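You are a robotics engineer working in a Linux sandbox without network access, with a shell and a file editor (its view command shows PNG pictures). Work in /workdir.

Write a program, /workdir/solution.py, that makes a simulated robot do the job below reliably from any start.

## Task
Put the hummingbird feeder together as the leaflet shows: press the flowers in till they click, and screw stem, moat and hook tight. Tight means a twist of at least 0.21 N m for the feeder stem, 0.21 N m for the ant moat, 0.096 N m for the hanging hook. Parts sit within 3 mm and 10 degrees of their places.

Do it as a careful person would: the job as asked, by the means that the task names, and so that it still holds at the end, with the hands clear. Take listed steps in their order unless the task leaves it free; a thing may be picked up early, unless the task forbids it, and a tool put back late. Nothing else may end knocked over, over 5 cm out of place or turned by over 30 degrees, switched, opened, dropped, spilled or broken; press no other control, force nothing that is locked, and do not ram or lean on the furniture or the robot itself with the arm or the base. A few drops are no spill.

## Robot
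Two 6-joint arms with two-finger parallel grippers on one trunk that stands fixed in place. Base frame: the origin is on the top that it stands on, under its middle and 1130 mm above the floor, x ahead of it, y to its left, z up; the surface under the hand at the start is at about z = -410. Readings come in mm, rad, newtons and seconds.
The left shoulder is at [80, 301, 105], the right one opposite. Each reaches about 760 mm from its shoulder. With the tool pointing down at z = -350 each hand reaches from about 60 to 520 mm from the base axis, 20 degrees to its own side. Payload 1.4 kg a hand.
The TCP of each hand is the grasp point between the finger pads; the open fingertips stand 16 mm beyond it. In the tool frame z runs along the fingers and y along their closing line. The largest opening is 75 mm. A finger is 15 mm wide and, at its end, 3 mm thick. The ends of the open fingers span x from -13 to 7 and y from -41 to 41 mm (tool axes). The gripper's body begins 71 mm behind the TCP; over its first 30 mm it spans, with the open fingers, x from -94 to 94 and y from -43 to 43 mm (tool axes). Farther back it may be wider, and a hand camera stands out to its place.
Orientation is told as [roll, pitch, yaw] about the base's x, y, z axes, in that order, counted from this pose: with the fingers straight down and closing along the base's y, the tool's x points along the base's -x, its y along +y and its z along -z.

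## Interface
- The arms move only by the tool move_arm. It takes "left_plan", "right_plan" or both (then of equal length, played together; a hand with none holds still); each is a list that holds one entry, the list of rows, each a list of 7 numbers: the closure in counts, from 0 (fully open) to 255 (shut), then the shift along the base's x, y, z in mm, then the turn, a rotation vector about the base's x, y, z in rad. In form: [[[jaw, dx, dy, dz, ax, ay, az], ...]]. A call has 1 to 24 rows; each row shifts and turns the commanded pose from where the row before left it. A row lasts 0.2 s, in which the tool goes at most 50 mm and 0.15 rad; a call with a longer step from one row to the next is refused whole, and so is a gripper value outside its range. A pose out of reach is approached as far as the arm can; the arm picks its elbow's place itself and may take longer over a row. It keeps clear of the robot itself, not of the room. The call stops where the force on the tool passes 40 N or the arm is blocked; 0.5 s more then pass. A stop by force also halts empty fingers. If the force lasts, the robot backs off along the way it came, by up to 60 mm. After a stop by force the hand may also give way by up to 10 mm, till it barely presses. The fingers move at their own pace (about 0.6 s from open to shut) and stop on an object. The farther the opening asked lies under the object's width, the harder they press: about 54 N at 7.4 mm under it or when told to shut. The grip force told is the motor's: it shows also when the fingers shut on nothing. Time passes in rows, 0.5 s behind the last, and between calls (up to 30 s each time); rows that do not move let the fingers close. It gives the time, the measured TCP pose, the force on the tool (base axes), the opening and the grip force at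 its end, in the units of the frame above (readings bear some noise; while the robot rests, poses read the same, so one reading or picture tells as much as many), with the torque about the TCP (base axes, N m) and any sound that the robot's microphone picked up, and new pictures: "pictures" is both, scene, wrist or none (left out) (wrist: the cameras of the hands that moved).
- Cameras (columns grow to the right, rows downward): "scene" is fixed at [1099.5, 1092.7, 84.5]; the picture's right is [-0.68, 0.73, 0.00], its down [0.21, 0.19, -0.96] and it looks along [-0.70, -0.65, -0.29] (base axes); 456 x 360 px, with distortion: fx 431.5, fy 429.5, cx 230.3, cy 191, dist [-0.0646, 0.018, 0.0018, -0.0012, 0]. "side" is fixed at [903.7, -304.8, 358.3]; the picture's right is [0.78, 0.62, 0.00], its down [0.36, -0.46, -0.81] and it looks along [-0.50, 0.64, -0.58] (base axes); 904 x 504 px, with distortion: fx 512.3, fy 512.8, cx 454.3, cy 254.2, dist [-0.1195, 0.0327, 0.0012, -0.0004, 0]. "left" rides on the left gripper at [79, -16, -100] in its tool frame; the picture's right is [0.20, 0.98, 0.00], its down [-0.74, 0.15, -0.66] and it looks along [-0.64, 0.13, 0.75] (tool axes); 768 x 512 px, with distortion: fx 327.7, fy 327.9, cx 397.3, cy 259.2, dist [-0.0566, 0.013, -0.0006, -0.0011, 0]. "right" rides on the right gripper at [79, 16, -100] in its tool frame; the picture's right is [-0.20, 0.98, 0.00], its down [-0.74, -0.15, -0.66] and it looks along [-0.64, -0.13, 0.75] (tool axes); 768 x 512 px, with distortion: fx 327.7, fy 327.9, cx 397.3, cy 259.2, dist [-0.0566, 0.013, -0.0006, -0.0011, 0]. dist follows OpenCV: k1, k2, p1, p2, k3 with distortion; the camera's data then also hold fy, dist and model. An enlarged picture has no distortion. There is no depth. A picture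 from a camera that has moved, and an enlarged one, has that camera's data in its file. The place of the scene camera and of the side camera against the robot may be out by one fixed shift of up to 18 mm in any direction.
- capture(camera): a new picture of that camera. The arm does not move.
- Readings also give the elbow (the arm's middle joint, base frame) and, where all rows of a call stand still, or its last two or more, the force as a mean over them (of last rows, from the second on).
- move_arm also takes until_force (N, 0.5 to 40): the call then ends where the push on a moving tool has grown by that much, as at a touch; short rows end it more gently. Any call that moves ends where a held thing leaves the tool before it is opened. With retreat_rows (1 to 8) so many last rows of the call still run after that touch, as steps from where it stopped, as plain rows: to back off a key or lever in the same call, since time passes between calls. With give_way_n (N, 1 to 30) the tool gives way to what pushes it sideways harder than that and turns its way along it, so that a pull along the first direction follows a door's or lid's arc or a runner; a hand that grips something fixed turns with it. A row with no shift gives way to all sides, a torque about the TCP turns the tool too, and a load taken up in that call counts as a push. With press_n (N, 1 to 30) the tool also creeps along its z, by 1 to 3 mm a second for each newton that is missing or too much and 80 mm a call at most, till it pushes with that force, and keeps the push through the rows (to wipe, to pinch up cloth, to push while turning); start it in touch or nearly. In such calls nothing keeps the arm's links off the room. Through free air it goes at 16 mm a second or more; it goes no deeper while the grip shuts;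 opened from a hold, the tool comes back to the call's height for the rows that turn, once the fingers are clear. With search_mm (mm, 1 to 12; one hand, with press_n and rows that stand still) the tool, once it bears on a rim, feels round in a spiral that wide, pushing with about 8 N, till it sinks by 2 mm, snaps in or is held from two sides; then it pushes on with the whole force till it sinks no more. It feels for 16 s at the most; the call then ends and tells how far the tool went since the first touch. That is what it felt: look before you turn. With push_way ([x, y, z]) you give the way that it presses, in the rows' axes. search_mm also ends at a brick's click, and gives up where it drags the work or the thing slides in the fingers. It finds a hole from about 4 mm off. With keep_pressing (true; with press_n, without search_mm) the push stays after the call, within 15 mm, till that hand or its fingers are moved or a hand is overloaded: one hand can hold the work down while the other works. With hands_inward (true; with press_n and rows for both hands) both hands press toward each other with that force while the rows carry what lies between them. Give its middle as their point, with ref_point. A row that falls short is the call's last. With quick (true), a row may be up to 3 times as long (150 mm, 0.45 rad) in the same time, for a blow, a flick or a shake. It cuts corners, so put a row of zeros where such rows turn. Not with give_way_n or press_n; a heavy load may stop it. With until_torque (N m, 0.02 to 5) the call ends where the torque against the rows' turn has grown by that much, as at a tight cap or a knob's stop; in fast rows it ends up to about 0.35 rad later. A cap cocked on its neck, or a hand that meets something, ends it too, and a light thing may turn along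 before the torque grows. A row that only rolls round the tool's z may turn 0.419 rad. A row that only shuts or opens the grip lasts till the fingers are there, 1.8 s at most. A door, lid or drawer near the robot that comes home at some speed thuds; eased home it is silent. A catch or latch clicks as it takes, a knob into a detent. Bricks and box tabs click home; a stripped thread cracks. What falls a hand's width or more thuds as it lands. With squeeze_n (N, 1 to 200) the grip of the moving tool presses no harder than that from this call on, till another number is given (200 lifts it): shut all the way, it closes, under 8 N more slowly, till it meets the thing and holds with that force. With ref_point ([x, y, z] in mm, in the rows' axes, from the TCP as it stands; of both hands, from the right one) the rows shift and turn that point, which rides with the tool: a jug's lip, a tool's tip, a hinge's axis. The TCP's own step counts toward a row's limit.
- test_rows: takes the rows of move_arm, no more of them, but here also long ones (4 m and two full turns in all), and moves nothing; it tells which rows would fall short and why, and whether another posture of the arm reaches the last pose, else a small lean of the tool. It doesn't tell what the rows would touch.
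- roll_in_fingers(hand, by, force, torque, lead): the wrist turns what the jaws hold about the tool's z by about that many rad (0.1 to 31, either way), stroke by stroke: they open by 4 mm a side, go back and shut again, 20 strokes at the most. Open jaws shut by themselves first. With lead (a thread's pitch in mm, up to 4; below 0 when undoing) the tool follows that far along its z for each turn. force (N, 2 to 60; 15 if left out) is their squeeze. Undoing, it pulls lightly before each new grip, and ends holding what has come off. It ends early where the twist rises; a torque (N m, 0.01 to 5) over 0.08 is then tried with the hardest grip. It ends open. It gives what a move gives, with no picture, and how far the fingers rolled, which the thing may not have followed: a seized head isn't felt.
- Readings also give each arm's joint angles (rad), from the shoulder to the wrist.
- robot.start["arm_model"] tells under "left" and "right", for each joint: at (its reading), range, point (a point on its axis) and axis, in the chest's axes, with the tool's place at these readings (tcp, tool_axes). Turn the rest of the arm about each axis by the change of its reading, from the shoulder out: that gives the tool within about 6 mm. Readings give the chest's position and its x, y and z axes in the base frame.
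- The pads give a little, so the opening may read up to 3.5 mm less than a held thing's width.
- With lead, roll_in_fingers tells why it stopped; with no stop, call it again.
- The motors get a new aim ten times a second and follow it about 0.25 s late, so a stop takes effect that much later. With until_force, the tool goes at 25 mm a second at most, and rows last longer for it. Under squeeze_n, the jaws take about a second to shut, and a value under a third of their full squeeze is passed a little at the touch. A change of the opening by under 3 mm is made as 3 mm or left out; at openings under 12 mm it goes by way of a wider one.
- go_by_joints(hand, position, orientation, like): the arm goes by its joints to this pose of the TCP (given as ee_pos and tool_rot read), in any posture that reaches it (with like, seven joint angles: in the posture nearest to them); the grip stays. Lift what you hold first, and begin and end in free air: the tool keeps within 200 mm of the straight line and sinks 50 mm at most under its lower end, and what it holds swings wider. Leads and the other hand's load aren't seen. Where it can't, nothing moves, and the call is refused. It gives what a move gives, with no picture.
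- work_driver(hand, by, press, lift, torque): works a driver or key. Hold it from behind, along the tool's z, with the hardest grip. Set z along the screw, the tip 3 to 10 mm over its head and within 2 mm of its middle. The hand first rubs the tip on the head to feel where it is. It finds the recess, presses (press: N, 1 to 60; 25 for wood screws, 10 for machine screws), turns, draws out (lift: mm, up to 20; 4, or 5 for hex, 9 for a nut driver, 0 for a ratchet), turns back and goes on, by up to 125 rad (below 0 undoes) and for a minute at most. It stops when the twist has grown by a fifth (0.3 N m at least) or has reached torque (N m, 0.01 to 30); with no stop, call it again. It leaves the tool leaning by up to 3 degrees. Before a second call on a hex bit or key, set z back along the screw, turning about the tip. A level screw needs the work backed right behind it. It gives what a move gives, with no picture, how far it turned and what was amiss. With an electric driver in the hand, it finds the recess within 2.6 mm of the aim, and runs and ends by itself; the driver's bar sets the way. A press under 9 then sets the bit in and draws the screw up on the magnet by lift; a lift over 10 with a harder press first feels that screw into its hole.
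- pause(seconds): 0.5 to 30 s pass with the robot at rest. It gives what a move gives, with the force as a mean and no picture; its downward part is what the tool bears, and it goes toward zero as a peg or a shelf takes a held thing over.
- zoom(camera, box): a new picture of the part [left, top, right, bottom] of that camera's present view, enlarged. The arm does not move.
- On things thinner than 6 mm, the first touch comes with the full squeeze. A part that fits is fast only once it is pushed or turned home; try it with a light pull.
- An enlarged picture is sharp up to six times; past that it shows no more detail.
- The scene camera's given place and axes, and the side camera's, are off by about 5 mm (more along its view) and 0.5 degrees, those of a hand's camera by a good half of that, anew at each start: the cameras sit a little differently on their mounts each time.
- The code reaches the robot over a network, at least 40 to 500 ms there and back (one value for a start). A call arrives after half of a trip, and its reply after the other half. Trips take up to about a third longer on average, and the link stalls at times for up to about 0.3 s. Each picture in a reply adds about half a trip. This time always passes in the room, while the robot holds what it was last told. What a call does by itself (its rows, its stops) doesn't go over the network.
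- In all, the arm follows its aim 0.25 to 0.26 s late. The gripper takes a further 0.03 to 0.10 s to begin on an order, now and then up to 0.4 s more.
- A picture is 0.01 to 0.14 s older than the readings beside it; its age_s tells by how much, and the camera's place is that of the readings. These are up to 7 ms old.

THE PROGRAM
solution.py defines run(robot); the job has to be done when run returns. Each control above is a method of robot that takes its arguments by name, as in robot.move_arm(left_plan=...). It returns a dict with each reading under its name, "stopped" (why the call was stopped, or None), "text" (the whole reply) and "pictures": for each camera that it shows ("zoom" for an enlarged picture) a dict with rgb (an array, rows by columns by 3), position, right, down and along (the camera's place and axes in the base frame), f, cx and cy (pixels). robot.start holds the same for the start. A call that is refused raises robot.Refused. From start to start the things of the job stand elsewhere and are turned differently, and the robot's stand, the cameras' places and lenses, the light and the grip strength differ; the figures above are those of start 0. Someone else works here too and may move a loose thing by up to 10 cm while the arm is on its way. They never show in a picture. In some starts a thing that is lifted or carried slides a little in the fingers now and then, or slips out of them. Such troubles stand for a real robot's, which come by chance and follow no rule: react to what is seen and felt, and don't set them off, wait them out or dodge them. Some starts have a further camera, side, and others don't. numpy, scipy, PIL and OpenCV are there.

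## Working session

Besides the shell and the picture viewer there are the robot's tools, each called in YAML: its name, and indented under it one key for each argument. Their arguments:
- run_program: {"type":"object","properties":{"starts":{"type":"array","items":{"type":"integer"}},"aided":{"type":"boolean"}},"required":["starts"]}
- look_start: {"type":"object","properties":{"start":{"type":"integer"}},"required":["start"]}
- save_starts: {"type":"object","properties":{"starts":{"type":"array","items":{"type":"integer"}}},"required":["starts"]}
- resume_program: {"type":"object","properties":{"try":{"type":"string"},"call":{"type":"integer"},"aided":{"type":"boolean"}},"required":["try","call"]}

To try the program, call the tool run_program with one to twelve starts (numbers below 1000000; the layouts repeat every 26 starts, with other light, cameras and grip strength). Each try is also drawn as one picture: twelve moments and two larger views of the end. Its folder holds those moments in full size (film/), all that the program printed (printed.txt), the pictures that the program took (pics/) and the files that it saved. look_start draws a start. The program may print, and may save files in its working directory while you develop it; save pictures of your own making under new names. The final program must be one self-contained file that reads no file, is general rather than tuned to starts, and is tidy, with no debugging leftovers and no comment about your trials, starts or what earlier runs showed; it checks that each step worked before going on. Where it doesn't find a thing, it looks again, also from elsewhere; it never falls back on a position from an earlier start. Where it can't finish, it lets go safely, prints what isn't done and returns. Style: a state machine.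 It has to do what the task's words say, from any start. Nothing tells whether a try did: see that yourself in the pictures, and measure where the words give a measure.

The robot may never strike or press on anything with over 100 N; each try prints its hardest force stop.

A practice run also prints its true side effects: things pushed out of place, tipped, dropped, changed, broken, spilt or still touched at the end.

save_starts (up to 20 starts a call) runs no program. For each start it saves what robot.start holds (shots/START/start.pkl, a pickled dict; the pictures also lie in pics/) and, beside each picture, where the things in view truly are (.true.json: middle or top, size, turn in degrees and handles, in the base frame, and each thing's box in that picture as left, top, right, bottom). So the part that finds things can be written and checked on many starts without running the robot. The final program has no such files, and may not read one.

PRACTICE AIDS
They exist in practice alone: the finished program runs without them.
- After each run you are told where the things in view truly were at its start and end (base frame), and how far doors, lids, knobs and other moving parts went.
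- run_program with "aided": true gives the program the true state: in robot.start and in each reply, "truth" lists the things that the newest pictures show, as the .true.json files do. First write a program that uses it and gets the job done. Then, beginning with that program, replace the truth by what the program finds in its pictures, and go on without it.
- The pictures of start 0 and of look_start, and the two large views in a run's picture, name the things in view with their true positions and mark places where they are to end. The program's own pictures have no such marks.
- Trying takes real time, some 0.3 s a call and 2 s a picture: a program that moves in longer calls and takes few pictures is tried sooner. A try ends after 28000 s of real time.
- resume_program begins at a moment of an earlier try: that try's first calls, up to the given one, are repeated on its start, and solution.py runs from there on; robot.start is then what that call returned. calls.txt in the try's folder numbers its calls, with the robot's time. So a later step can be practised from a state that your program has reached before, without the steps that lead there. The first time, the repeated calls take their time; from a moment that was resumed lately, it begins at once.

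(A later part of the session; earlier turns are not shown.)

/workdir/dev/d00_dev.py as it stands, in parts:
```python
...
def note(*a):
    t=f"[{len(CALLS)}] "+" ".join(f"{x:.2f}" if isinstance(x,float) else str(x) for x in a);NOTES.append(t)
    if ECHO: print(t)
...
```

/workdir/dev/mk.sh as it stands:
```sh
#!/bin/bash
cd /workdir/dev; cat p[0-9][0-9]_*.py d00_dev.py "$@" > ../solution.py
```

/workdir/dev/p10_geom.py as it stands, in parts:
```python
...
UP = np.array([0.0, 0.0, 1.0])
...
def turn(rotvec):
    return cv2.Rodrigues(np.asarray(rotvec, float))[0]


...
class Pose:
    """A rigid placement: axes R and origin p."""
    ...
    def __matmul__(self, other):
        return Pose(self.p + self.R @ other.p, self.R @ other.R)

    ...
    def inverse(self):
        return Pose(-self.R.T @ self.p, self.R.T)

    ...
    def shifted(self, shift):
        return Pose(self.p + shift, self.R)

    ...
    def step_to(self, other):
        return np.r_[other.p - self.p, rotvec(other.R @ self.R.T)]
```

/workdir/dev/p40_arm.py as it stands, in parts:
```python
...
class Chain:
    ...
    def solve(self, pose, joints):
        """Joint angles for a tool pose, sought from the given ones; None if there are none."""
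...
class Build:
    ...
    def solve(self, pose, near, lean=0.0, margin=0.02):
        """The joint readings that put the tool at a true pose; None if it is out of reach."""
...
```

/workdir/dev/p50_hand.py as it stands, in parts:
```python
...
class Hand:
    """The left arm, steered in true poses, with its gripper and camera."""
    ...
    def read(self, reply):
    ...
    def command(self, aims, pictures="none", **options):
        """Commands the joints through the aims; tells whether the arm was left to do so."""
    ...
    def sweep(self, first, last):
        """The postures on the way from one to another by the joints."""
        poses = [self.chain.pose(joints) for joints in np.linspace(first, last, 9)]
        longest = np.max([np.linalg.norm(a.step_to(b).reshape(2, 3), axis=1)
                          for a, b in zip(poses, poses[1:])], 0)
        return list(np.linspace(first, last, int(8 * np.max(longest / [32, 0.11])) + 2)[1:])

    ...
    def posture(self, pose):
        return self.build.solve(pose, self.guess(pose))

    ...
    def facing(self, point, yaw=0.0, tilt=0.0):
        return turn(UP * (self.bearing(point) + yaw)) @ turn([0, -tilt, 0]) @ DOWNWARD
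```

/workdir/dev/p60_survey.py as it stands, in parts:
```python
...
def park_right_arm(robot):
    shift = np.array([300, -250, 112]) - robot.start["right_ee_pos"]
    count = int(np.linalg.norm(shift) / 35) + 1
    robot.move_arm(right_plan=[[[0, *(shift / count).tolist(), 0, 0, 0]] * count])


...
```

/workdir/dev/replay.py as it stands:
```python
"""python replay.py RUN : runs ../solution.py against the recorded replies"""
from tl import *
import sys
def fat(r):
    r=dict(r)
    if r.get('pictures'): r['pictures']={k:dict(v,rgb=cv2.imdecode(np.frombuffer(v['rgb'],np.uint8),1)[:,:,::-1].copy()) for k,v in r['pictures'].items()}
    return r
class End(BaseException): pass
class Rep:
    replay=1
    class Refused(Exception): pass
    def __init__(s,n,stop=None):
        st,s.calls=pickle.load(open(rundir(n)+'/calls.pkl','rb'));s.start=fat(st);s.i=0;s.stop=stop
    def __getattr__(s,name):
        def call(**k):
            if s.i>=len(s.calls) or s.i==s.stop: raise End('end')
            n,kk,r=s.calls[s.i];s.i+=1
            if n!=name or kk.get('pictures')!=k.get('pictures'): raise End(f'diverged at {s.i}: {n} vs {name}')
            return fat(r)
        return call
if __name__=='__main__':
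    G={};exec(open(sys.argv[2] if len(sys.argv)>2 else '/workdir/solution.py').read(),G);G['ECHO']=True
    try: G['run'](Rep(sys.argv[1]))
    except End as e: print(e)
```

```bash
cd /workdir; cat > dev/nt.sh <<'E'
#!/bin/bash
# nt.sh RUN_START : notes, squeezed
n=$(printf %03d ${1%_*}); sed -e 's/  */ /g' -e 's/\[ /[/g' -e 's/ \]/]/g' -e 's/ \[\]//g' /workdir/runs/${n}_start${1#*_}/notes.txt | cut -c1-${2:-230}
E
chmod +x dev/nt.sh; dev/nt.sh 15_0 | grep -v '\] go \|look' | sed -n '4,150p'
```

```text
[50] down [1.4 0.6 0.27] [0.73 12.61 -10.16 -1.16 -0.41 -1.7]
[52] down [-1.73 1.08 -0.31] [-1.5 12.98 -4.77 -2.4 -3.9 -1.61]
[53] down [1.34 -0.5 -0.1] [-3.36 13.36 -10.04 -1.93 -5.2 -1.12]
[54] down [-0.25 0.48 -0.26] [-4.75 14. -8.75 -1.56 -6.8 -0.46]
[55] at grasp [-0.84 0.8 0.37] [-0.7 -0.1 1.7] tilt -0.00
[56] closed 3.50 53.70 [-2.22 1.58 -0.03] [-2.1 0.3 2.7] T(265 109 z0..13 y123 t0)
[57] held 0.95 3.50 [3.67 -89.48 18.11] [-11.31 1.83 -0.46] [0.62 -0.53 -0.] T(260 113 z31..44 y123 t1)
[59] down [0.37 0.32 0.03] [-3.66 14.91 -13.9 4.76 -3.56 4.43]
[59] see 87.00 0.97 [0.84 0.56 -0.54] [-0.17 -0.05 -0.] held 0.92 [-0.08 0.12 -0.29] rel [-1.58 -1.04 53.67] [-0.17 0.06] T(341 365 z87..100 y-161 t1) T(343 367 z0..62 y89 t0)
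[60] down [0.11 -0.5 0.15] [-2.93 13.12 -8.56 -1.16 -5.46 4.33]
[60] see 38 0.94 [0.16 -0.26 -0.34] [-0.11 -0.02 -0.] held 0.93 [-0.07 0.12 -0.41] rel [-0.41 0.74 4.09] [0.11 -0.03] T(342 367 z37..50 y-161 t1) T(343 367 z0..62 y89 t0)
[61] down [-0.69 -0.64 -0.49] [-2.25 15.38 -8.81 -0.77 -4.68 3.08]
[62] down [1.14 0.05 0.78] [-3.05 11.62 -7.94 -0.91 -8.48 3.02]
[63] down [-2.24 -1.29 0.27] [-1.07 11.05 0.15 -3.35 -4.38 3.05]
[64] down [1.36 0.42 -0.13] [-0.62 12.42 -6.92 -1.74 -5.13 2.41]
[65] enter [-0.55 -0.02 -3.71] [0.11 0.06] [-0.1 -0.1 0.4] T(343 367 z28..42 y-160 t1)
[66] down 22 [-0.46 -0.12 22.34] [-0.4 -0.4 0.6] T(343 367 z21..34 y-160 t1)
[67] down 16 [0.23 0.07 17.11] [-0.7 -0.6 3.4] T(343 367 z18..30 y-160 t0)
[70] sep dish 0.96 [0. 0. -0.55] T(343 367 z0..62 y89 t0)
[70] sep ring 0.86 [0.48 0.26 16.98] T(343 367 z18..29 y-160 t0)
[70] placed 0.86 [0.48 0.26 17.53] [-0.03 0.35 79.7] 0.69 T(343 367 z18..29 y-160 t0) T(343 367 z0..62 y89 t0)
[73] down [1.57 2.82 0.13] [-1.86 11.01 -3.47 -6.18 -1.63 1.52]
[75] down [-1.94 0.67 0.23] [-1.81 8.96 1.17 -0.22 -3.24 1.34]
[76] down [-1.28 0.84 -0.73] [-2.88 13.26 -4.56 4.42 -3.86 -0.49]
[77] down [0.25 0.73 -1.59] [-2.79 22.17 -19.28 10.25 -0.41 -0.87]
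[78] down [-1.87 0.57 -1.74] [-2.29 20.73 -9.19 4.28 -1.16 -2.5]
[79] down [0.41 -0.54 1.33] [-2.7 15.36 -7.58 6.8 -4.38 -2.33]
[80] at grasp [1.34 -0.6 1.31] [-2.8 1.1 1.8] tilt 10.00
[81] closed 24.40 54.60 [1.29 -0.6 1.33] [-2.5 0.1 2.7] T(495 176 z0..16 y92 t0)
[82] held 1.00 24.40 [0.38 -0.26 21.86] [0.51 0.28 -0.62] [0.34 0.7 -0.06] T(481 180 z24..44 y92 t2)
[83] heldz 0.94 [0.91 0.38 -0.71] [0.37 0.09 -0.07]
[85] down [4.59 1.7 1.38] [-4.94 11.65 -8.05 -6.15 -2.75 -0.18]
[85] see 86.45 0.92 [-0.24 0.8 -0.49] [-0.03 -0.02 0.] held 0.99 [0.13 -0.11 -0.06] rel [-4.7 -2.59 35.52] [0.97 0.23] T(338 364 z84..102 y120 t1) T(343 367 z0..62 y89 t0)
[86] down [1.69 -0.24 0.62] [-2.45 11.46 -4.89 -9.9 -4.2 -1.05]
[86] see 54 0.85 [-0.04 0.21 0.29] [0.02 0.02 -0.] held 0.88 [0.17 -0.08 -0.38] rel [-1.82 0.02 3.08] [0.47 0.01] T(341 367 z52..69 y121 t0) T(343 367 z0..62 y89 t0)
[87] down [-0.63 -0.43 -0.17] [-0.97 13.01 -7.21 -1.95 -1.55 -0.93]
[88] down [-1.27 -1.18 -0.58] [0.53 14.93 -7.53 0.81 -3.4 -0.68]
[89] down [0.25 -0.51 -0.18] [-0.79 14.43 -5.69 -5.1 -6.82 -0.55]
[90] down [0.01 0.04 -0.12] [0.01 14.68 -6.34 -3.86 -3.7 -0.15]
[91] enter [-3.11 -1.07 -5.25] [0.39 0.29] [-1.2 -0.3 0.7] T(340 366 z44..61 y120 t0)
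[92] down 38 [-2.82 -0.95 36.78] [0.5 0.1 1.6] T(340 366 z36..53 y120 t0)
[93] down 26 [-2.54 -1.26 24.84] [-0.5 -0.2 1.9] T(340 366 z24..41 y120 t0)
[94] down 14 [-2.8 -1.36 13.25] [-0.4 -0.2 0.8] T(340 366 z13..29 y120 t0)
[95] down 8 [-2.92 -1.45 10.14] [-1. -0.3 7.1] T(340 366 z10..26 y120 t0)
[98] sep dish 0.77 [0. 0. -0.47] T(340 366 z0..62 y89 t0)
[98] sep ring 0.87 [1.18 0.97 17.11] T(341 367 z18..29 y-160 t0)
[98] sep guard 0.61 [-0.54 0.14 9.4] T(340 366 z10..26 y121 t0)
[98] placed 0.61 [-0.54 0.14 9.86] [-0.18 0.64 28.9] 0 T(340 366 z10..26 y121 t0) T(340 366 z0..62 y89 t0)
[101] down [0.42 1.8 -0.16] [-2.98 17.05 -13.94 0.85 -3.14 1.12]
[103] down [-0.77 0.54 0.28] [-3.8 14.5 -8.08 -2.45 -1.8 1.71]
[104] down [0.05 0.48 0.11] [-3.85 13.78 -6.63 -5.38 -2.54 0.95]
[105] at grasp [-1.1 -0.75 0.53] [-1.4 -1.2 0.5] tilt -0.00
[106] closed 26.00 54.00 [-1.64 -1.4 0.62] [1. -0.2 2.1] T(308 529 z0..24 y86 t0)
[107] held 0.97 26.00 [3.32 0.1 28.86] [0.38 -0.12 -0.05] [-0.16 0.02 -0.21] T(301 522 z28..55 y86 t1)
[108] heldz 0.93 [0.45 -0.02 0.] [-0.16 -0.29 -0.24]
[110] down [-0.51 0.76 0.14] [-0.95 14.06 -7.7 -1.6 -1.88 -1.35]
[110] see 86.53 0.96 [-0.55 0.65 -0.52] [0.05 0.06 -0.] held 0.97 [0.07 0.02 -0.14] rel [1.11 -1.42 42.91] [-0.09 0.] T(341 364 z85..110 y57 t0) T(340 366 z0..62 y89 t0)
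[111] down [0.25 0.58 1.28] [-4.19 8.85 -2.34 -4.78 -3.52 -2.54]
[111] see 48 0.94 [-0.61 0.25 0.14] [0.04 -0.09 0.] held 0.93 [0.01 -0.04 -0.11] rel [0.3 -0.81 2.59] [0.14 -0.05] T(340 365 z44..70 y57 t1) T(340 366 z0..62 y89 t0)
[112] down [0.19 0.21 -0.16] [-2.68 13.13 -10.64 3.98 -0.7 -0.61]
[113] enter [-2.55 -0.14 -4.36] [0.2 0.12] [-0.5 -0.3 0.7] T(337 366 z37..63 y57 t1)
[114] down 32 [-2.06 -0.28 31.54] [-0.6 -0.2 1.8] T(338 366 z29..55 y57 t1)
[115] down 26 [-1.64 -0.02 29.85] [-2. -0.9 4.7] T(338 366 z28..54 y57 t1)
[118] sep dish 0.54 [0. 0. -0.58] T(337 366 z0..62 y89 t0)
[118] sep ring 0.98 [-0.01 0.55 16.82] T(338 366 z18..29 y-160 t0)
[118] sep guard 0.00 [0.44 0.38 9.01] T(337 366 z10..26 y121 t0)
[118] sep cover 0.95 [-0.61 -0.12 29.13] T(338 366 z28..52 y57 t0)
[118] placed 0.95 [-0.61 -0.12 29.71] [-0.21 0.43 -3.42] 1.00 T(338 366 z28..52 y57 t0) T(337 366 z0..62 y89 t0)
[121] down [1.21 1. -0.94] [-4.43 17.3 -14.8 -1.4 -2.66 2.83]
[123] down [-0.74 -0.14 0.35] [-5.43 10.94 -2.72 -5.89 -6.33 -3.88]
[124] down [-0.03 0.02 -1.16] [-3.94 19.59 -17.18 2.71 -2.41 -3.82]
[125] at grasp [-1.2 -1.14 0.72] [-2.2 -0.8 1.5] tilt 15.00
[126] closed 23.20 53.80 [-1.29 -1.14 0.64] [-0.4 -0.3 0.8] T(476 515 z5..26 y97 t0)
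[127] held 0.89 23.20 [6.24 0.37 29.2] [-0.8 -0.44 1.08] [-0.2 -0.22 -1.84] T(469 512 z32..54 y98 t1)
[128] heldz 0.90 [0.37 -0.25 -0.59] [-0.57 0.33 -1.52]
[130] down [-0.47 0.47 0.81] [0.11 13.64 -7.79 -2.61 -1.04 -4.99]
[130] see 58 0.88 [-0.57 -0.01 -0.03] [-0.03 -0.15 0.78] held 0.85 [0.6 -0.09 -0.56] rel [1.11 -1.11 19.12] [0.03 0.2] T(380 363 z57..78 y59 t0) T(337 366 z0..62 y89 t0)
[131] down [0.29 0.12 0.54] [-3.68 13.14 -6.2 -6.46 -5.35 -2.97]
[131] see 42 0.87 [-0.29 0.2 0.19] [-0. -0.17 -0.4] held 0.89 [0.46 0.1 -0.53] rel [0.02 0.02 3.15] [0.23 -0.15] T(379 364 z41..63 y59 t0) T(337 366 z0..62 y89 t0)
[132] enter [-1.3 -0.77 -3.98] [0.24 0.11] [-0.4 -0.6 0.4] T(377 363 z34..55 y59 t0)
[133] see 0 0.88 [-0. -0.34 0.05] [-0.03 -0.12 -0.02] held 0.90 [-0. -0.16 -0.31] rel [-1.21 -0.43 -4.12] [0.24 0.11] T(377 363 z34..55 y59 t0) T(337 366 z0..62 y89 t0)
[135] down 24 [-1.41 -0.45 29.15] [-4. -0.7 12.6] T(378 364 z30..51 y59 t0)
[136] press 4 [-1.8 -0.13 -8.74] [0.73 0.23] [-1.6 -1.3 9.8] T(378 364 z30..51 y59 t0)
[137] press 8 [-2.1 -0.51 -9.] [0.84 0.34] [-1.9 0.1 11.4] T(378 364 z30..51 y59 t0)
[138] press 12 [-2.56 -0.11 -9.21] [0.88 0.38] [-0.9 0.6 14.4] T(378 364 z30..51 y59 t0)
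[139] press 16 [-2.79 -0.55 -9.56] [0.91 0.35] [0.1 0.5 18.8] T(378 364 z30..51 y59 t0)
[140] press 20 [-3.68 -0.27 -9.84] [1.01 0.38] [-1.2 -0.9 22.7] T(378 364 z30..51 y59 t0)
[141] press 25 [-4.05 -0.19 -10.3] [1.12 0.38] [-0.7 0. 27.5] T(378 364 z30..51 y59 t0)
[142] press 30 [-5.11 -0.93 -11.34] [1.13 0.31] [0.4 -0.5 29.1] T(377 364 z29..50 y59 t0) ['heard: snap']
[145] placed 0.90 [38.24 -2.37 30.08] [-1.86 1.27 -84.54] 0.80 T(377 364 z29..50 y59 t0) T(338 366 z0..62 y89 t0)
[148] down [-1.59 0.21 -0.98] [-4.37 15.64 -7.06 -2.46 -1.23 1.34]
[150] down [-0.16 0.12 1.09] [-4.39 12.17 -7.14 2.44 -4.18 -6.01]
[151] down [-0.14 -0.4 0.6] [-3.93 11.69 -6.68 4.24 -5.64 -8.37]
[152] at grasp [-1.11 -0.65 -0.55] [-1.5 -0.6 1.5] tilt 15.00
[153] closed 23.00 54.00 [-1.38 -0.93 -0.61] [0.3 -0.2 -0.2] T(465 546 z5..26 y92 t0)
[154] held 0.84 23.00 [6.51 0.06 30.43] [-1.14 -0.12 1.46] [-0.32 -0.4 -2.15] T(457 541 z32..54 y92 t1)
[155] heldz 0.93 [-0.34 -0.14 0.28] [-0.34 0.01 -2.54]
[157] down [1.09 0.57 -0.01] [-0.07 13.31 -4.46 -8.76 -4.41 -3.41]
[157] see 58 0.80 [0.26 0.29 -0.76] [-0.06 0.04 -0.24] held 0.88 [0.52 0.17 -0.47] rel [-1.79 -1.05 20.78] [0.47 0.12] T(319 401 z59..80 y75 t1) T(338 366 z0..62 y89 t0)
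[158] down [1.01 1.09 -0.09] [-4.29 13.18 -8.66 -3.32 -4.13 -1.55]
[158] see 42 0.76 [-1.27 -0.11 -0.1] [0.02 -0. 0.07] held 0.89 [0.51 0.25 -0.4] rel [0.21 -0.94 4.22] [0.14 0.03] T(320 401 z42..64 y75 t1) T(338 366 z0..62 y89 t0)
[159] down [-1.37 -0.63 0.04] [-4.14 13.45 -2.1 -8.27 -5.82 -1.74]
[160] down [-0.15 0.14 0.39] [-1. 12.52 -0.42 -11.86 1.02 -0.07]
[161] enter [-1.79 -1.04 0.48] [0.16 0.4] [-1.5 -1.5 9.8] T(318 400 z39..60 y75 t0)
[162] see 0 0.68 [-0.49 0.64 0.48] [0.01 -0.05 0.38] held 0.83 [0.32 0.15 -0.39] rel [-1.16 -1.3 0.4] [0.16 0.4] T(318 400 z39..60 y75 t0) T(338 366 z0..62 y89 t0)
[165] down [-0.43 -0.14 -0.01] [-2.9 12.6 -2.79 -5.02 -2.49 -0.63]
[166] enter [-1.28 -0.24 0.24] [0.04 -0.03] [-1.2 -0.1 7.2] T(318 401 z39..60 y75 t1)
[167] see 0 0.00 [1.16 2.81 0.59] [-0.03 0.03 -0.33] held 0.80 [0.29 0.1 -0.28] rel [-3.25 -2.1 1.36] [0.04 -0.03] T(318 401 z39..60 y75 t1) T(338 367 z0..62 y89 t0)
[170] down [-0.19 0.02 -0.17] [-4.81 12.84 -4.25 -2.14 -5.92 -3.75]
[171] enter [-2.05 -0.84 -4.66] [0.32 -0.01] [0. 0.1 0.5] T(319 402 z33..54 y75 t1)
[172] see 0 0.00 [0. 0. 0.] [0. -0. -0.] held 0.86 [0.17 -0.06 -0.32] rel [-2.05 -0.84 -4.66] [0.32 -0.01] T(319 402 z33..54 y75 t1) T(338 367 z0..62 y89 t0)
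[174] down 24 [-1.69 -0.72 29.4] [-1.9 -1.8 14.7] ['heard: snap'] T(320 403 z29..50 y75 t1)
[175] press 4 [-1.77 -0.82 -8.56] [0.39 0.04] [-0.3 -1. 10.] T(320 403 z29..50 y75 t1)
[176] press 8 [-2.49 -0.87 -8.71] [0.43 0.11] [0.2 -0.2 9.2] T(320 403 z29..50 y75 t1)
[177] press 12 [-2.75 -1.01 -8.83] [0.46 0.12] [-0.4 -1.1 12.7] T(320 403 z29..50 y75 t1)
[178] press 16 [-3.09 -1.14 -9.09] [0.39 0.1] [-0.2 0.5 18.2] T(320 403 z29..50 y75 t1)
[179] press 20 [-3.71 -0.88 -9.45] [0.46 0.13] [-0.2 -0.1 21.8] T(320 403 z29..50 y75 t1)
[180] press 25 [-4.86 -1.36 -9.84] [0.67 0.26] [-2.2 0. 29.9] T(320 403 z29..50 y75 t1)
[181] press 30 [-5.04 -1.11 -10.15] [0.58 0.25] [-0.3 -0.9 30.2] T(320 403 z29..50 y75 t1)
[184] placed 0.91 [-21.16 31.21 28.85] [-0.61 1.49 2.94] 0.70 T(320 403 z29..50 y75 t0) T(338 367 z0..62 y89 t0)
[187] down [0.76 1.5 0.3] [-2.15 12.46 -4.66 -4.38 -1.8 0.38]
[189] down [1.91 0.18 0.13] [-2.46 13.54 -8.66 -5.63 -1.05 -0.33]
[190] down [-0.21 -0.05 -0.49] [-2.2 14.76 -7.85 -4.86 -0.51 0.91]
[191] at grasp [0.59 0.07 0.01] [-1.8 -0.2 1.7] tilt -0.00
[192] closed 20.50 53.70 [0.54 0.25 0.05] [-1.4 -0.1 2.2] T(470 305 z0..97 y86 t0)
[193] held 0.94 20.50 [0.4 0.3 84.95] [-0.47 -0.35 -0.52] [0.12 -0.22 0.] T(464 305 z28..125 y86 t1)
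[194] heldz 0.85 [-0.06 -0.31 -1.35] [0.03 -0.44 -0.]
[196] down [0.75 0.05 1.02] [-4.4 8.73 -2.43 -9.87 -5.7 -1.21]
[196] see 87.43 0.00 [0.04 1.64 0.08] [-0.01 0. -0.05] held 0.83 [-0.28 -0.54 -0.55] rel [-1.33 -1.44 24.33] [0.37 -0.17] T(339 370 z86..183 y99 t1) T(338 367 z0..62 y89 t0)
[197] down [-0.22 0.89 -0.18] [-3.76 11.23 -4.04 -8.67 0.17 -5.89]
[197] see 66 0.00 [0. 0. 0.] [-0. -0. -0.] held 0.82 [0.01 -0.39 -0.43] rel [0.31 -1.26 4.18] [-0.06 0.25] T(340 371 z66..163 y100 t0) T(338 367 z0..62 y89 t0)
[198] down [-0.02 -0.05 0.04] [-3.43 12.81 -9.22 -0.3 -2.19 -6.85]
[199] enter [1.02 0.63 -0.14] [0.1 -0.01] [-1.9 -0.7 5.3] T(341 373 z62..159 y100 t1)
[200] see 0 0.00 [0. 0. 0.] [-0. -0. -0.] held 0.86 [-0.12 -0.38 -0.45] rel [1.02 0.63 -0.14] [0.1 -0.01] T(341 373 z62..159 y100 t1) T(338 367 z0..62 y89 t0)
[202] screw 0 0.64 [3.21 -1.04 61.58] [-0.17 0.57] [0.1 -0.3 8.] [-0.09, 0.06, 0.04] -18.52 T(343 372 z62..159 y64 t0) T(338 367 z0..62 y89 t0)
[203] screw 0 1.28 [3.32 -3.39 61.55] [-0.37 1.17] [-0.1 -1.5 13.6] [-0.09, 0.08, 0.06] -14.99 T(343 370 z62..159 y27 t1) T(338 367 z0..62 y89 t0)
[204] screw 0 1.92 [2.41 -1.39 61.5] [-0.05 0.72] [-0.2 -0.8 11.3] [-0.03, 0.06, 0.08] -15.39 T(343 370 z62..159 y-10 t2) T(338 367 z0..62 y89 t0)
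[209] down [0.31 -0.15 -0.26] [-4.45 13.4 -5.49 -8.72 -5.19 -0.61]
[209] regrip [0.31 -0.15 -0.26] T(395 459 z-13..55 y-18 t112) T(338 367 z0..62 y89 t0)
[211] screw 1 0.64 [-6.91 6.38 53.61] [1.17 -1.26] [0.1 -0.4 1.1] [0.01, 0.0, 0.04] -13.06 T(395 459 z-13..55 y-18 t112) T(338 367 z0..62 y89 t0)
[212] screw 1 1.28 [-0.57 5.65 52.77] [0.43 -1.17] [-0.9 0.4 1.5] [0.01, 0.0, 0.02] -11.00 T(395 459 z-13..55 y-18 t112) T(338 367 z0..62 y89 t0)
[213] screw 1 1.92 [2.71 0.57 52.42] [-0.15 -0.36] [0.1 0.8 2.] [0.04, 0.0, 0.0] -11.61 T(395 459 z-13..55 y-18 t112) T(338 367 z0..62 y89 t0)
[214] screw 1 2.56 [0.38 -5.47 50.59] [0.05 0.75] [0.8 0.2 0.1] [-0.01, 0.01, 0.04] -12.95 T(395 459 z-13..55 y-18 t112) T(338 367 z0..62 y89 t0)
[215] screw 1 3.20 [-13.28 -11.2 46.94] [1.54 1.58] [0. 0.4 -0.8] [-0.01, 0.01, 0.05] -15.59 T(395 459 z-13..55 y-18 t112) T(338 367 z0..62 y89 t0)
[216] screw 1 3.65 [-20.69 -13.28 47.52] [2.3 2.18] [0.2 0.4 -0.3] [0.0, -0.04, 0.04] -15.90 T(395 459 z-13..55 y-18 t112) T(338 367 z0..62 y89 t0)
[221] down [-0.04 1.18 -0.18] [-2.71 13.42 -6.32 -8.47 -1.92 -7.17]
[221] regrip [-0.04 1.18 -0.18] T(395 459 z-13..55 y-18 t112) T(338 367 z0..62 y89 t0)
```

```bash
cd /workdir/dev; python - <<'E'
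from rp import *
p=Pose([1,2,3],turn([.1,.2,.3]))
for i in range(40):
    p=p@(p.inverse@p)
    if i%8==7: print(i,np.abs(p.R@p.R.T-np.eye(3)).max())
E
python - <<'E'
s=open('p10_geom.py').read()
s=s.replace("return Pose(self.p + self.R @ other.p, self.R @ other.R)","R = self.R @ other.R\n        return Pose(self.p + self.R @ other.p, 1.5 * R - 0.5 * R @ R.T @ R)     # keeps the axes square")
open('p10_geom.py','w').write(s)
E
cat > ex9.py <<'E'
@spied
def run(robot):
    park_right_arm(robot);H=Hand(robot);rng=np.random.default_rng(0)
    pt=np.array([330,200,-290.]);q=H.posture(Pose(pt,H.facing(pt,0,0.25)));H.command(H.sweep(H.aim,q));P=Pose(pt,H.facing(pt,0,0.25))
    at=lambda d,z:H.build.solve(P.shifted(d+UP*z),q)
    S=np.array([16,0,0,0,16,0])/1000;Z=np.array([1,1.6,-1.2,1.5,1,1])/1000
    prof={'s3':lambda d:[at(d,z) for z in (9,6,3,0)],'s12':lambda d:[at(d,0)],'s6':lambda d:[at(d,6),at(d,0)],'s1':lambda d:[at(d,z) for z in range(11,-1,-1)],
      'rest':lambda d:[at(d,z) for z in (9,6,3,0,0,0,0)],'dither':lambda d:[at(d,0)+a*Z for a in (16,-14,12,-10,8,-6,4,-2,0)],
      'dither2':lambda d:[at(d,0)+a*Z for a in (12,-12,10,-10,9,-9,8,-8,7,-7,6,-6,5,-5,4,-4,2,-2,0)],
      'hum':lambda d:[at(d,z)+(-1)**i*4*Z for i,z in enumerate(np.arange(11,-0.1,-1))]+[at(d,0)]}
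    for name,f in prof.items():
        for rnd in (0,1):
            E=[];L=[]
            for rep in range(8):
                d=rng.uniform(-3,3,3)*rnd
                H.command([at(d,6),at(d,12)+S,at(d,12)]);H.command(f(d));E.append(P.shifted(d).step_to(H.pose)[:3]);L.append((H.aim-H.joints)*1000)
            note(name,rnd,'err',np.mean(E,0),np.std(E,0),'lag',np.mean(L,0).round(1),np.std(L,0).round(1))
E
./mk.sh ex9.py
```

```text
7 9.136025269640413e-13
15 5.994060137126667e-09
23 3.9326057689414995e-05
31 0.2206476901870067
39 1.0
```

run_program:
  starts: [0,83]
  aided: true

```text
start 0: the program ran to its end; ended at 475 s after 258 calls; force stops 0; side effects: none; picture: runs/016_start0/film.png
truly, at the start (base frame, mm): nectar dish middle [343.0, 367.0, -379.0], turned 89.0 degrees; perch ring middle [258.0, 118.0, -404.0], turned 116.0 degrees; insect guard middle [495.0, 176.0, -402.0], turned 92.0 degrees; feeder cover middle [308.0, 529.0, -398.0], turned 86.0 degrees; sun shade middle [368.0, 720.0, -393.0], turned 60.0 degrees; flower port middle [476.0, 516.0, -394.0], turned 97.0 degrees; flower port middle [471.0, 552.0, -394.0], turned 97.0 degrees; flower port middle [466.0, 587.0, -394.0], turned 97.0 degrees; flower port middle [436.0, 511.0, -394.0], turned 97.0 degrees; flower port middle [431.0, 546.0, -394.0], turned 97.0 degrees; flower port middle [427.0, 582.0, -394.0], turned 97.0 degrees; feeder stem middle [470.0, 305.0, -361.0], turned 86.0 degrees; ant moat middle [458.0, 17.0, -390.0], turned 87.0 degrees; hanging hook middle [521.0, 389.0, -381.0], turned 82.0 degrees
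truly, at the end (base frame, mm): nectar dish middle [343.0, 367.0, -379.0], turned 89.0 degrees; perch ring middle [258.0, 118.0, -404.0], turned 116.0 degrees; insect guard middle [495.0, 176.0, -402.0], turned 92.0 degrees; feeder cover middle [308.0, 529.0, -398.0], turned 86.0 degrees; sun shade middle [368.0, 720.0, -393.0], turned 60.0 degrees; flower port middle [476.0, 516.0, -394.0], turned 97.0 degrees; flower port middle [471.0, 552.0, -394.0], turned 97.0 degrees; flower port middle [466.0, 587.0, -394.0], turned 97.0 degrees; flower port middle [436.0, 511.0, -394.0], turned 97.0 degrees; flower port middle [431.0, 546.0, -394.0], turned 97.0 degrees; flower port middle [427.0, 582.0, -394.0], turned 97.0 degrees; feeder stem middle [470.0, 305.0, -361.0], turned 86.0 degrees; ant moat middle [458.0, 17.0, -390.0], turned 87.0 degrees; hanging hook middle [521.0, 389.0, -381.0], turned 82.0 degrees; leaflet middle [101.0, 489.0, -277.0], turned 87.0 degrees; flower holder middle [451.0, 549.0, -403.0], turned 97.0 degrees

start 83: the program ran to its end; ended at 550 s after 258 calls; force stops 0; side effects: none; picture: runs/016_start83/film.png
truly, at the start (base frame, mm): nectar dish middle [345.0, 305.0, -379.0], turned 104.0 degrees; perch ring middle [290.0, 47.0, -404.0], turned 107.0 degrees; insect guard middle [492.0, 154.0, -402.0], turned 87.0 degrees; feeder cover middle [294.0, 485.0, -398.0], turned 90.0 degrees; sun shade middle [355.0, 690.0, -393.0], turned 112.0 degrees; flower port middle [499.0, 469.0, -394.0], turned 115.0 degrees; flower port middle [483.0, 501.0, -394.0], turned 115.0 degrees; flower port middle [468.0, 534.0, -394.0], turned 115.0 degrees; flower port middle [462.0, 452.0, -394.0], turned 115.0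 degrees; flower port middle [447.0, 484.0, -394.0], turned 115.0 degrees; flower port middle [432.0, 517.0, -394.0], turned 115.0 degrees; feeder stem middle [498.0, 262.0, -361.0], turned 61.0 degrees; ant moat middle [520.0, 45.0, -390.0], turned 95.0 degrees; hanging hook middle [502.0, 327.0, -381.0], turned 129.0 degrees
truly, at the end (base frame, mm): nectar dish middle [345.0, 305.0, -379.0], turned 104.0 degrees; perch ring middle [290.0, 47.0, -404.0], turned 107.0 degrees; insect guard middle [492.0, 154.0, -402.0], turned 87.0 degrees; feeder cover middle [294.0, 485.0, -398.0], turned 90.0 degrees; sun shade middle [355.0, 690.0, -393.0], turned 112.0 degrees; flower port middle [499.0, 469.0, -394.0], turned 115.0 degrees; flower port middle [483.0, 501.0, -394.0], turned 115.0 degrees; flower port middle [468.0, 534.0, -394.0], turned 115.0 degrees; flower port middle [462.0, 452.0, -394.0], turned 115.0 degrees; flower port middle [447.0, 484.0, -394.0], turned 115.0 degrees; flower port middle [432.0, 517.0, -394.0], turned 115.0 degrees; feeder stem middle [498.0, 262.0, -361.0], turned 61.0 degrees; ant moat middle [520.0, 45.0, -390.0], turned 95.0 degrees; hanging hook middle [502.0, 327.0, -381.0], turned 129.0 degrees; leaflet middle [77.0, 415.0, -277.0], turned 99.0 degrees; flower holder middle [465.0, 493.0, -403.0], turned 115.0 degrees
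```

```bash
cd /workdir/dev; ls; cat nt.sh; cat mk.sh; wc -l p[0-9]*.py; ./nt.sh 16_0 250; ./nt.sh 16_83 250
```

```text
an17.py
an18.py
an19.py
an20.py
an21.py
an22.py
an23.py
an24.py
d00_dev.py
ex5.py
ex6.py
ex7.py
ex8.py
ex9.py
mk.sh
nt.sh
old
p10_geom.py
p20_parts.py
p30_vision.py
p40_arm.py
p50_hand.py
p60_survey.py
p70_plan.py
pics.py
replay.py
rp.py
tl.py
vt.py
#!/bin/bash
# nt.sh RUN_START : notes, squeezed
n=$(printf %03d ${1%_*}); sed -e 's/  */ /g' -e 's/\[ /[/g' -e 's/ \]/]/g' -e 's/ \[\]//g' /workdir/runs/${n}_start${1#*_}/notes.txt | cut -c1-${2:-230}
#!/bin/bash
cd /workdir/dev; cat p[0-9][0-9]_*.py d00_dev.py "$@" > ../solution.py
   91 p10_geom.py
  168 p20_parts.py
  290 p30_vision.py
  153 p40_arm.py
  145 p50_hand.py
   93 p60_survey.py
  127 p70_plan.py
 1067 total
[18] s3 0 err [-0.74 -0.47 2.79] [0.23 0.42 0.33] lag [-2.5 11.3 -6.9 -6.3 -4.3 -1.2] [0.9 1.4 1.4 3.5 1.5 0.8]
[34] s3 1 err [-0.89 -0.35 2.57] [0.16 0.59 0.45] lag [-2.9 10.6 -6.2 -7.3 -5.4 -0.6] [1.4 1.8 1.7 2.9 1.9 1.4]
[50] s12 0 err [1.1 -1.07 3.45] [0.66 0.4 0.53] lag [-2.6 13.5 -6.3 -3.1 -5.1 -2.1] [0.9 2. 0.9 1.9 1.7 0.6]
[66] s12 1 err [0.78 -0.93 3.5] [0.48 0.47 0.35] lag [-2.8 13.9 -7.8 -2.1 -5.5 -0.9] [1.6 1.4 2.1 4.5 1.6 2.3]
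[82] s6 0 err [0.76 -0.6 3.38] [0.6 0.65 0.47] lag [-2.4 13.4 -5.3 -7. -6.2 -0.6] [1.8 1.8 1.9 2.9 2.1 1.4]
[98] s6 1 err [0.81 -1.13 3.37] [0.35 0.46 0.19] lag [-3.7 13.4 -5.6 -5.2 -6.3 -2.1] [1.5 0.8 1.6 3.4 1.4 2.]
[114] s1 0 err [-0.24 -0.1 2.98] [0.31 0.41 0.26] lag [-1.7 12. -6.2 -7.6 -5.5 0.7] [1.1 1. 2. 2.9 0.9 0.8]
[130] s1 1 err [-0.49 -0.7 2.81] [0.81 0.36 0.31] lag [-3.6 11.5 -5.9 -7.3 -5.7 -1.] [1.1 1.2 1.9 3.2 2. 1.6]
[146] rest 0 err [-0.7 -0.46 2.67] [0.13 0.15 0.27] lag [-3.4 10.9 -6.1 -7.1 -6. -1.3] [1.2 1.1 1.4 3.5 2.2 1.1]
[162] rest 1 err [-0.87 -0.31 2.75] [0.35 0.48 0.26] lag [-2.4 11.3 -7.6 -5.5 -4.7 -0.9] [1.6 1.1 1.9 3.9 1.6 2.]
[178] dither 0 err [0.96 0.21 1.08] [0.46 0.3 0.19] lag [-2.4 4.1 -1.4 -0.1 -2.8 1.7] [0.7 0.7 1.6 2.3 1.3 0.8]
[194] dither 1 err [0.92 0.07 1.05] [0.65 0.25 0.47] lag [-2.7 3.9 -1.9 1.2 -2.9 0.5] [0.9 1.8 1.4 2.3 1. 1.]
[210] dither2 0 err [0.85 -1.15 1.2] [0.71 0.43 0.4] lag [-2. 4.4 -2.4 2.9 -1.6 3.3] [0.9 1.5 0.8 1.8 1.3 1.3]
[226] dither2 1 err [0.94 -1.07 1.17] [0.58 0.26 0.24] lag [-0.4 4.3 -3.2 5. 0.8 5.4] [0.7 0.8 1.3 2.3 1.2 1.]
[242] hum 0 err [1.12 -0.98 2.81] [0.84 0.31 0.27] lag [-1.2 10.8 -7.7 4.1 -0.4 4.7] [0.8 1. 0.9 2. 2.2 1.3]
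[258] hum 1 err [0.63 -1.15 2.72] [0.56 0.56 0.28] lag [-1.9 10.7 -8.5 4.4 -0.2 3.4] [1.4 1.2 2.1 2.3 2.1 2.1]
[18] s3 0 err [-0.85 -0.93 2.51] [0.55 0.41 0.63] lag [-3.7 10.3 -3.3 -11.7 -4.1 -2.3] [2.1 2.5 3.2 3.6 1.5 0.7]
[34] s3 1 err [-0.66 -0.38 2.06] [0.48 0.45 0.41] lag [-3.1 8.5 -2.4 -10.8 -5.9 0.1] [1.7 1.7 2.4 2.9 1.5 2.]
[50] s12 0 err [1.88 -0.95 3.47] [0.84 0.45 0.89] lag [-1.4 13.6 -1.8 -9.3 -4.8 1.3] [1.3 3.6 4.2 3.2 1.3 1.2]
[66] s12 1 err [1.33 -1.39 3.35] [0.98 0.79 0.64] lag [-3.4 13.2 -3.1 -7.6 -5.2 -1.] [2.2 2.7 5. 3.8 1.4 2.3]
[82] s6 0 err [0.89 -0.73 2.64] [0.74 0.4 0.77] lag [-1.9 10.5 -1.7 -8.9 -4.7 1.4] [1.2 3.1 3.9 3.2 0.7 0.9]
[98] s6 1 err [0.68 -0.88 2.68] [0.84 0.54 0.44] lag [-2.8 10.7 -2.6 -8. -5.5 -0.7] [2.1 1.8 3.9 4.3 1.2 1.3]
[114] s1 0 err [-0.95 0.21 2.37] [0.52 0.13 0.61] lag [-1.3 9.8 -4.8 -10. -5.3 0.7] [1. 2.4 1.9 1.7 1.2 1.7]
[130] s1 1 err [-1.02 -0.33 2.47] [0.5 0.69 0.47] lag [-3.2 10.1 -6.1 -7.4 -5.5 -0.1] [2.3 1.9 2. 3.4 1.2 2.5]
[146] rest 0 err [-0.99 -0.29 2.43] [0.42 0.43 0.36] lag [-2.6 10. -6. -7.2 -4.9 -0.2] [1.4 1.4 2.7 4.1 1.5 0.6]
[162] rest 1 err [-0.82 0.04 2.41] [0.78 0.37 0.51] lag [-1.3 9.9 -6.1 -6.7 -4.6 1.] [1.7 2.1 3.4 4.4 1. 1.7]
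[178] dither 0 err [0.46 0.58 0.49] [0.96 0.57 0.76] lag [-1.1 1.9 -0.7 -0.4 -2.1 0.2] [1.7 2.9 1.8 2.8 1.1 1.9]
[194] dither 1 err [-0.01 0.23 0.33] [1.42 0.78 0.61] lag [-2.9 1.3 -2. 1.7 -2.2 0.6] [1.6 2.4 3.5 2.8 1.1 2.8]
[210] dither2 0 err [-0.52 -0.88 0.32] [0.73 0.34 0.28] lag [-2.7 1.2 -1.7 1. -2.1 2.3] [1.1 1. 1.7 2.8 0.9 2.6]
[226] dither2 1 err [-0.46 -0.43 0.31] [0.62 0.39 0.62] lag [-1.9 1.2 -2.6 2.3 -3. 3.] [1.5 2.5 1.7 2.4 1. 1.6]
[242] hum 0 err [0.79 -0.49 2.18] [0.87 0.67 0.7] lag [-4.3 8.5 -4.9 0.2 -5.6 2.7] [1. 2.8 1.6 3.7 1.6 1.1]
[258] hum 1 err [0.98 -0.83 2.1] [1. 0.72 0.79] lag [-5.7 8.1 -4.4 1.1 -7.5 2.8] [2. 3.3 4.1 3.6 1.5 1.9]
```

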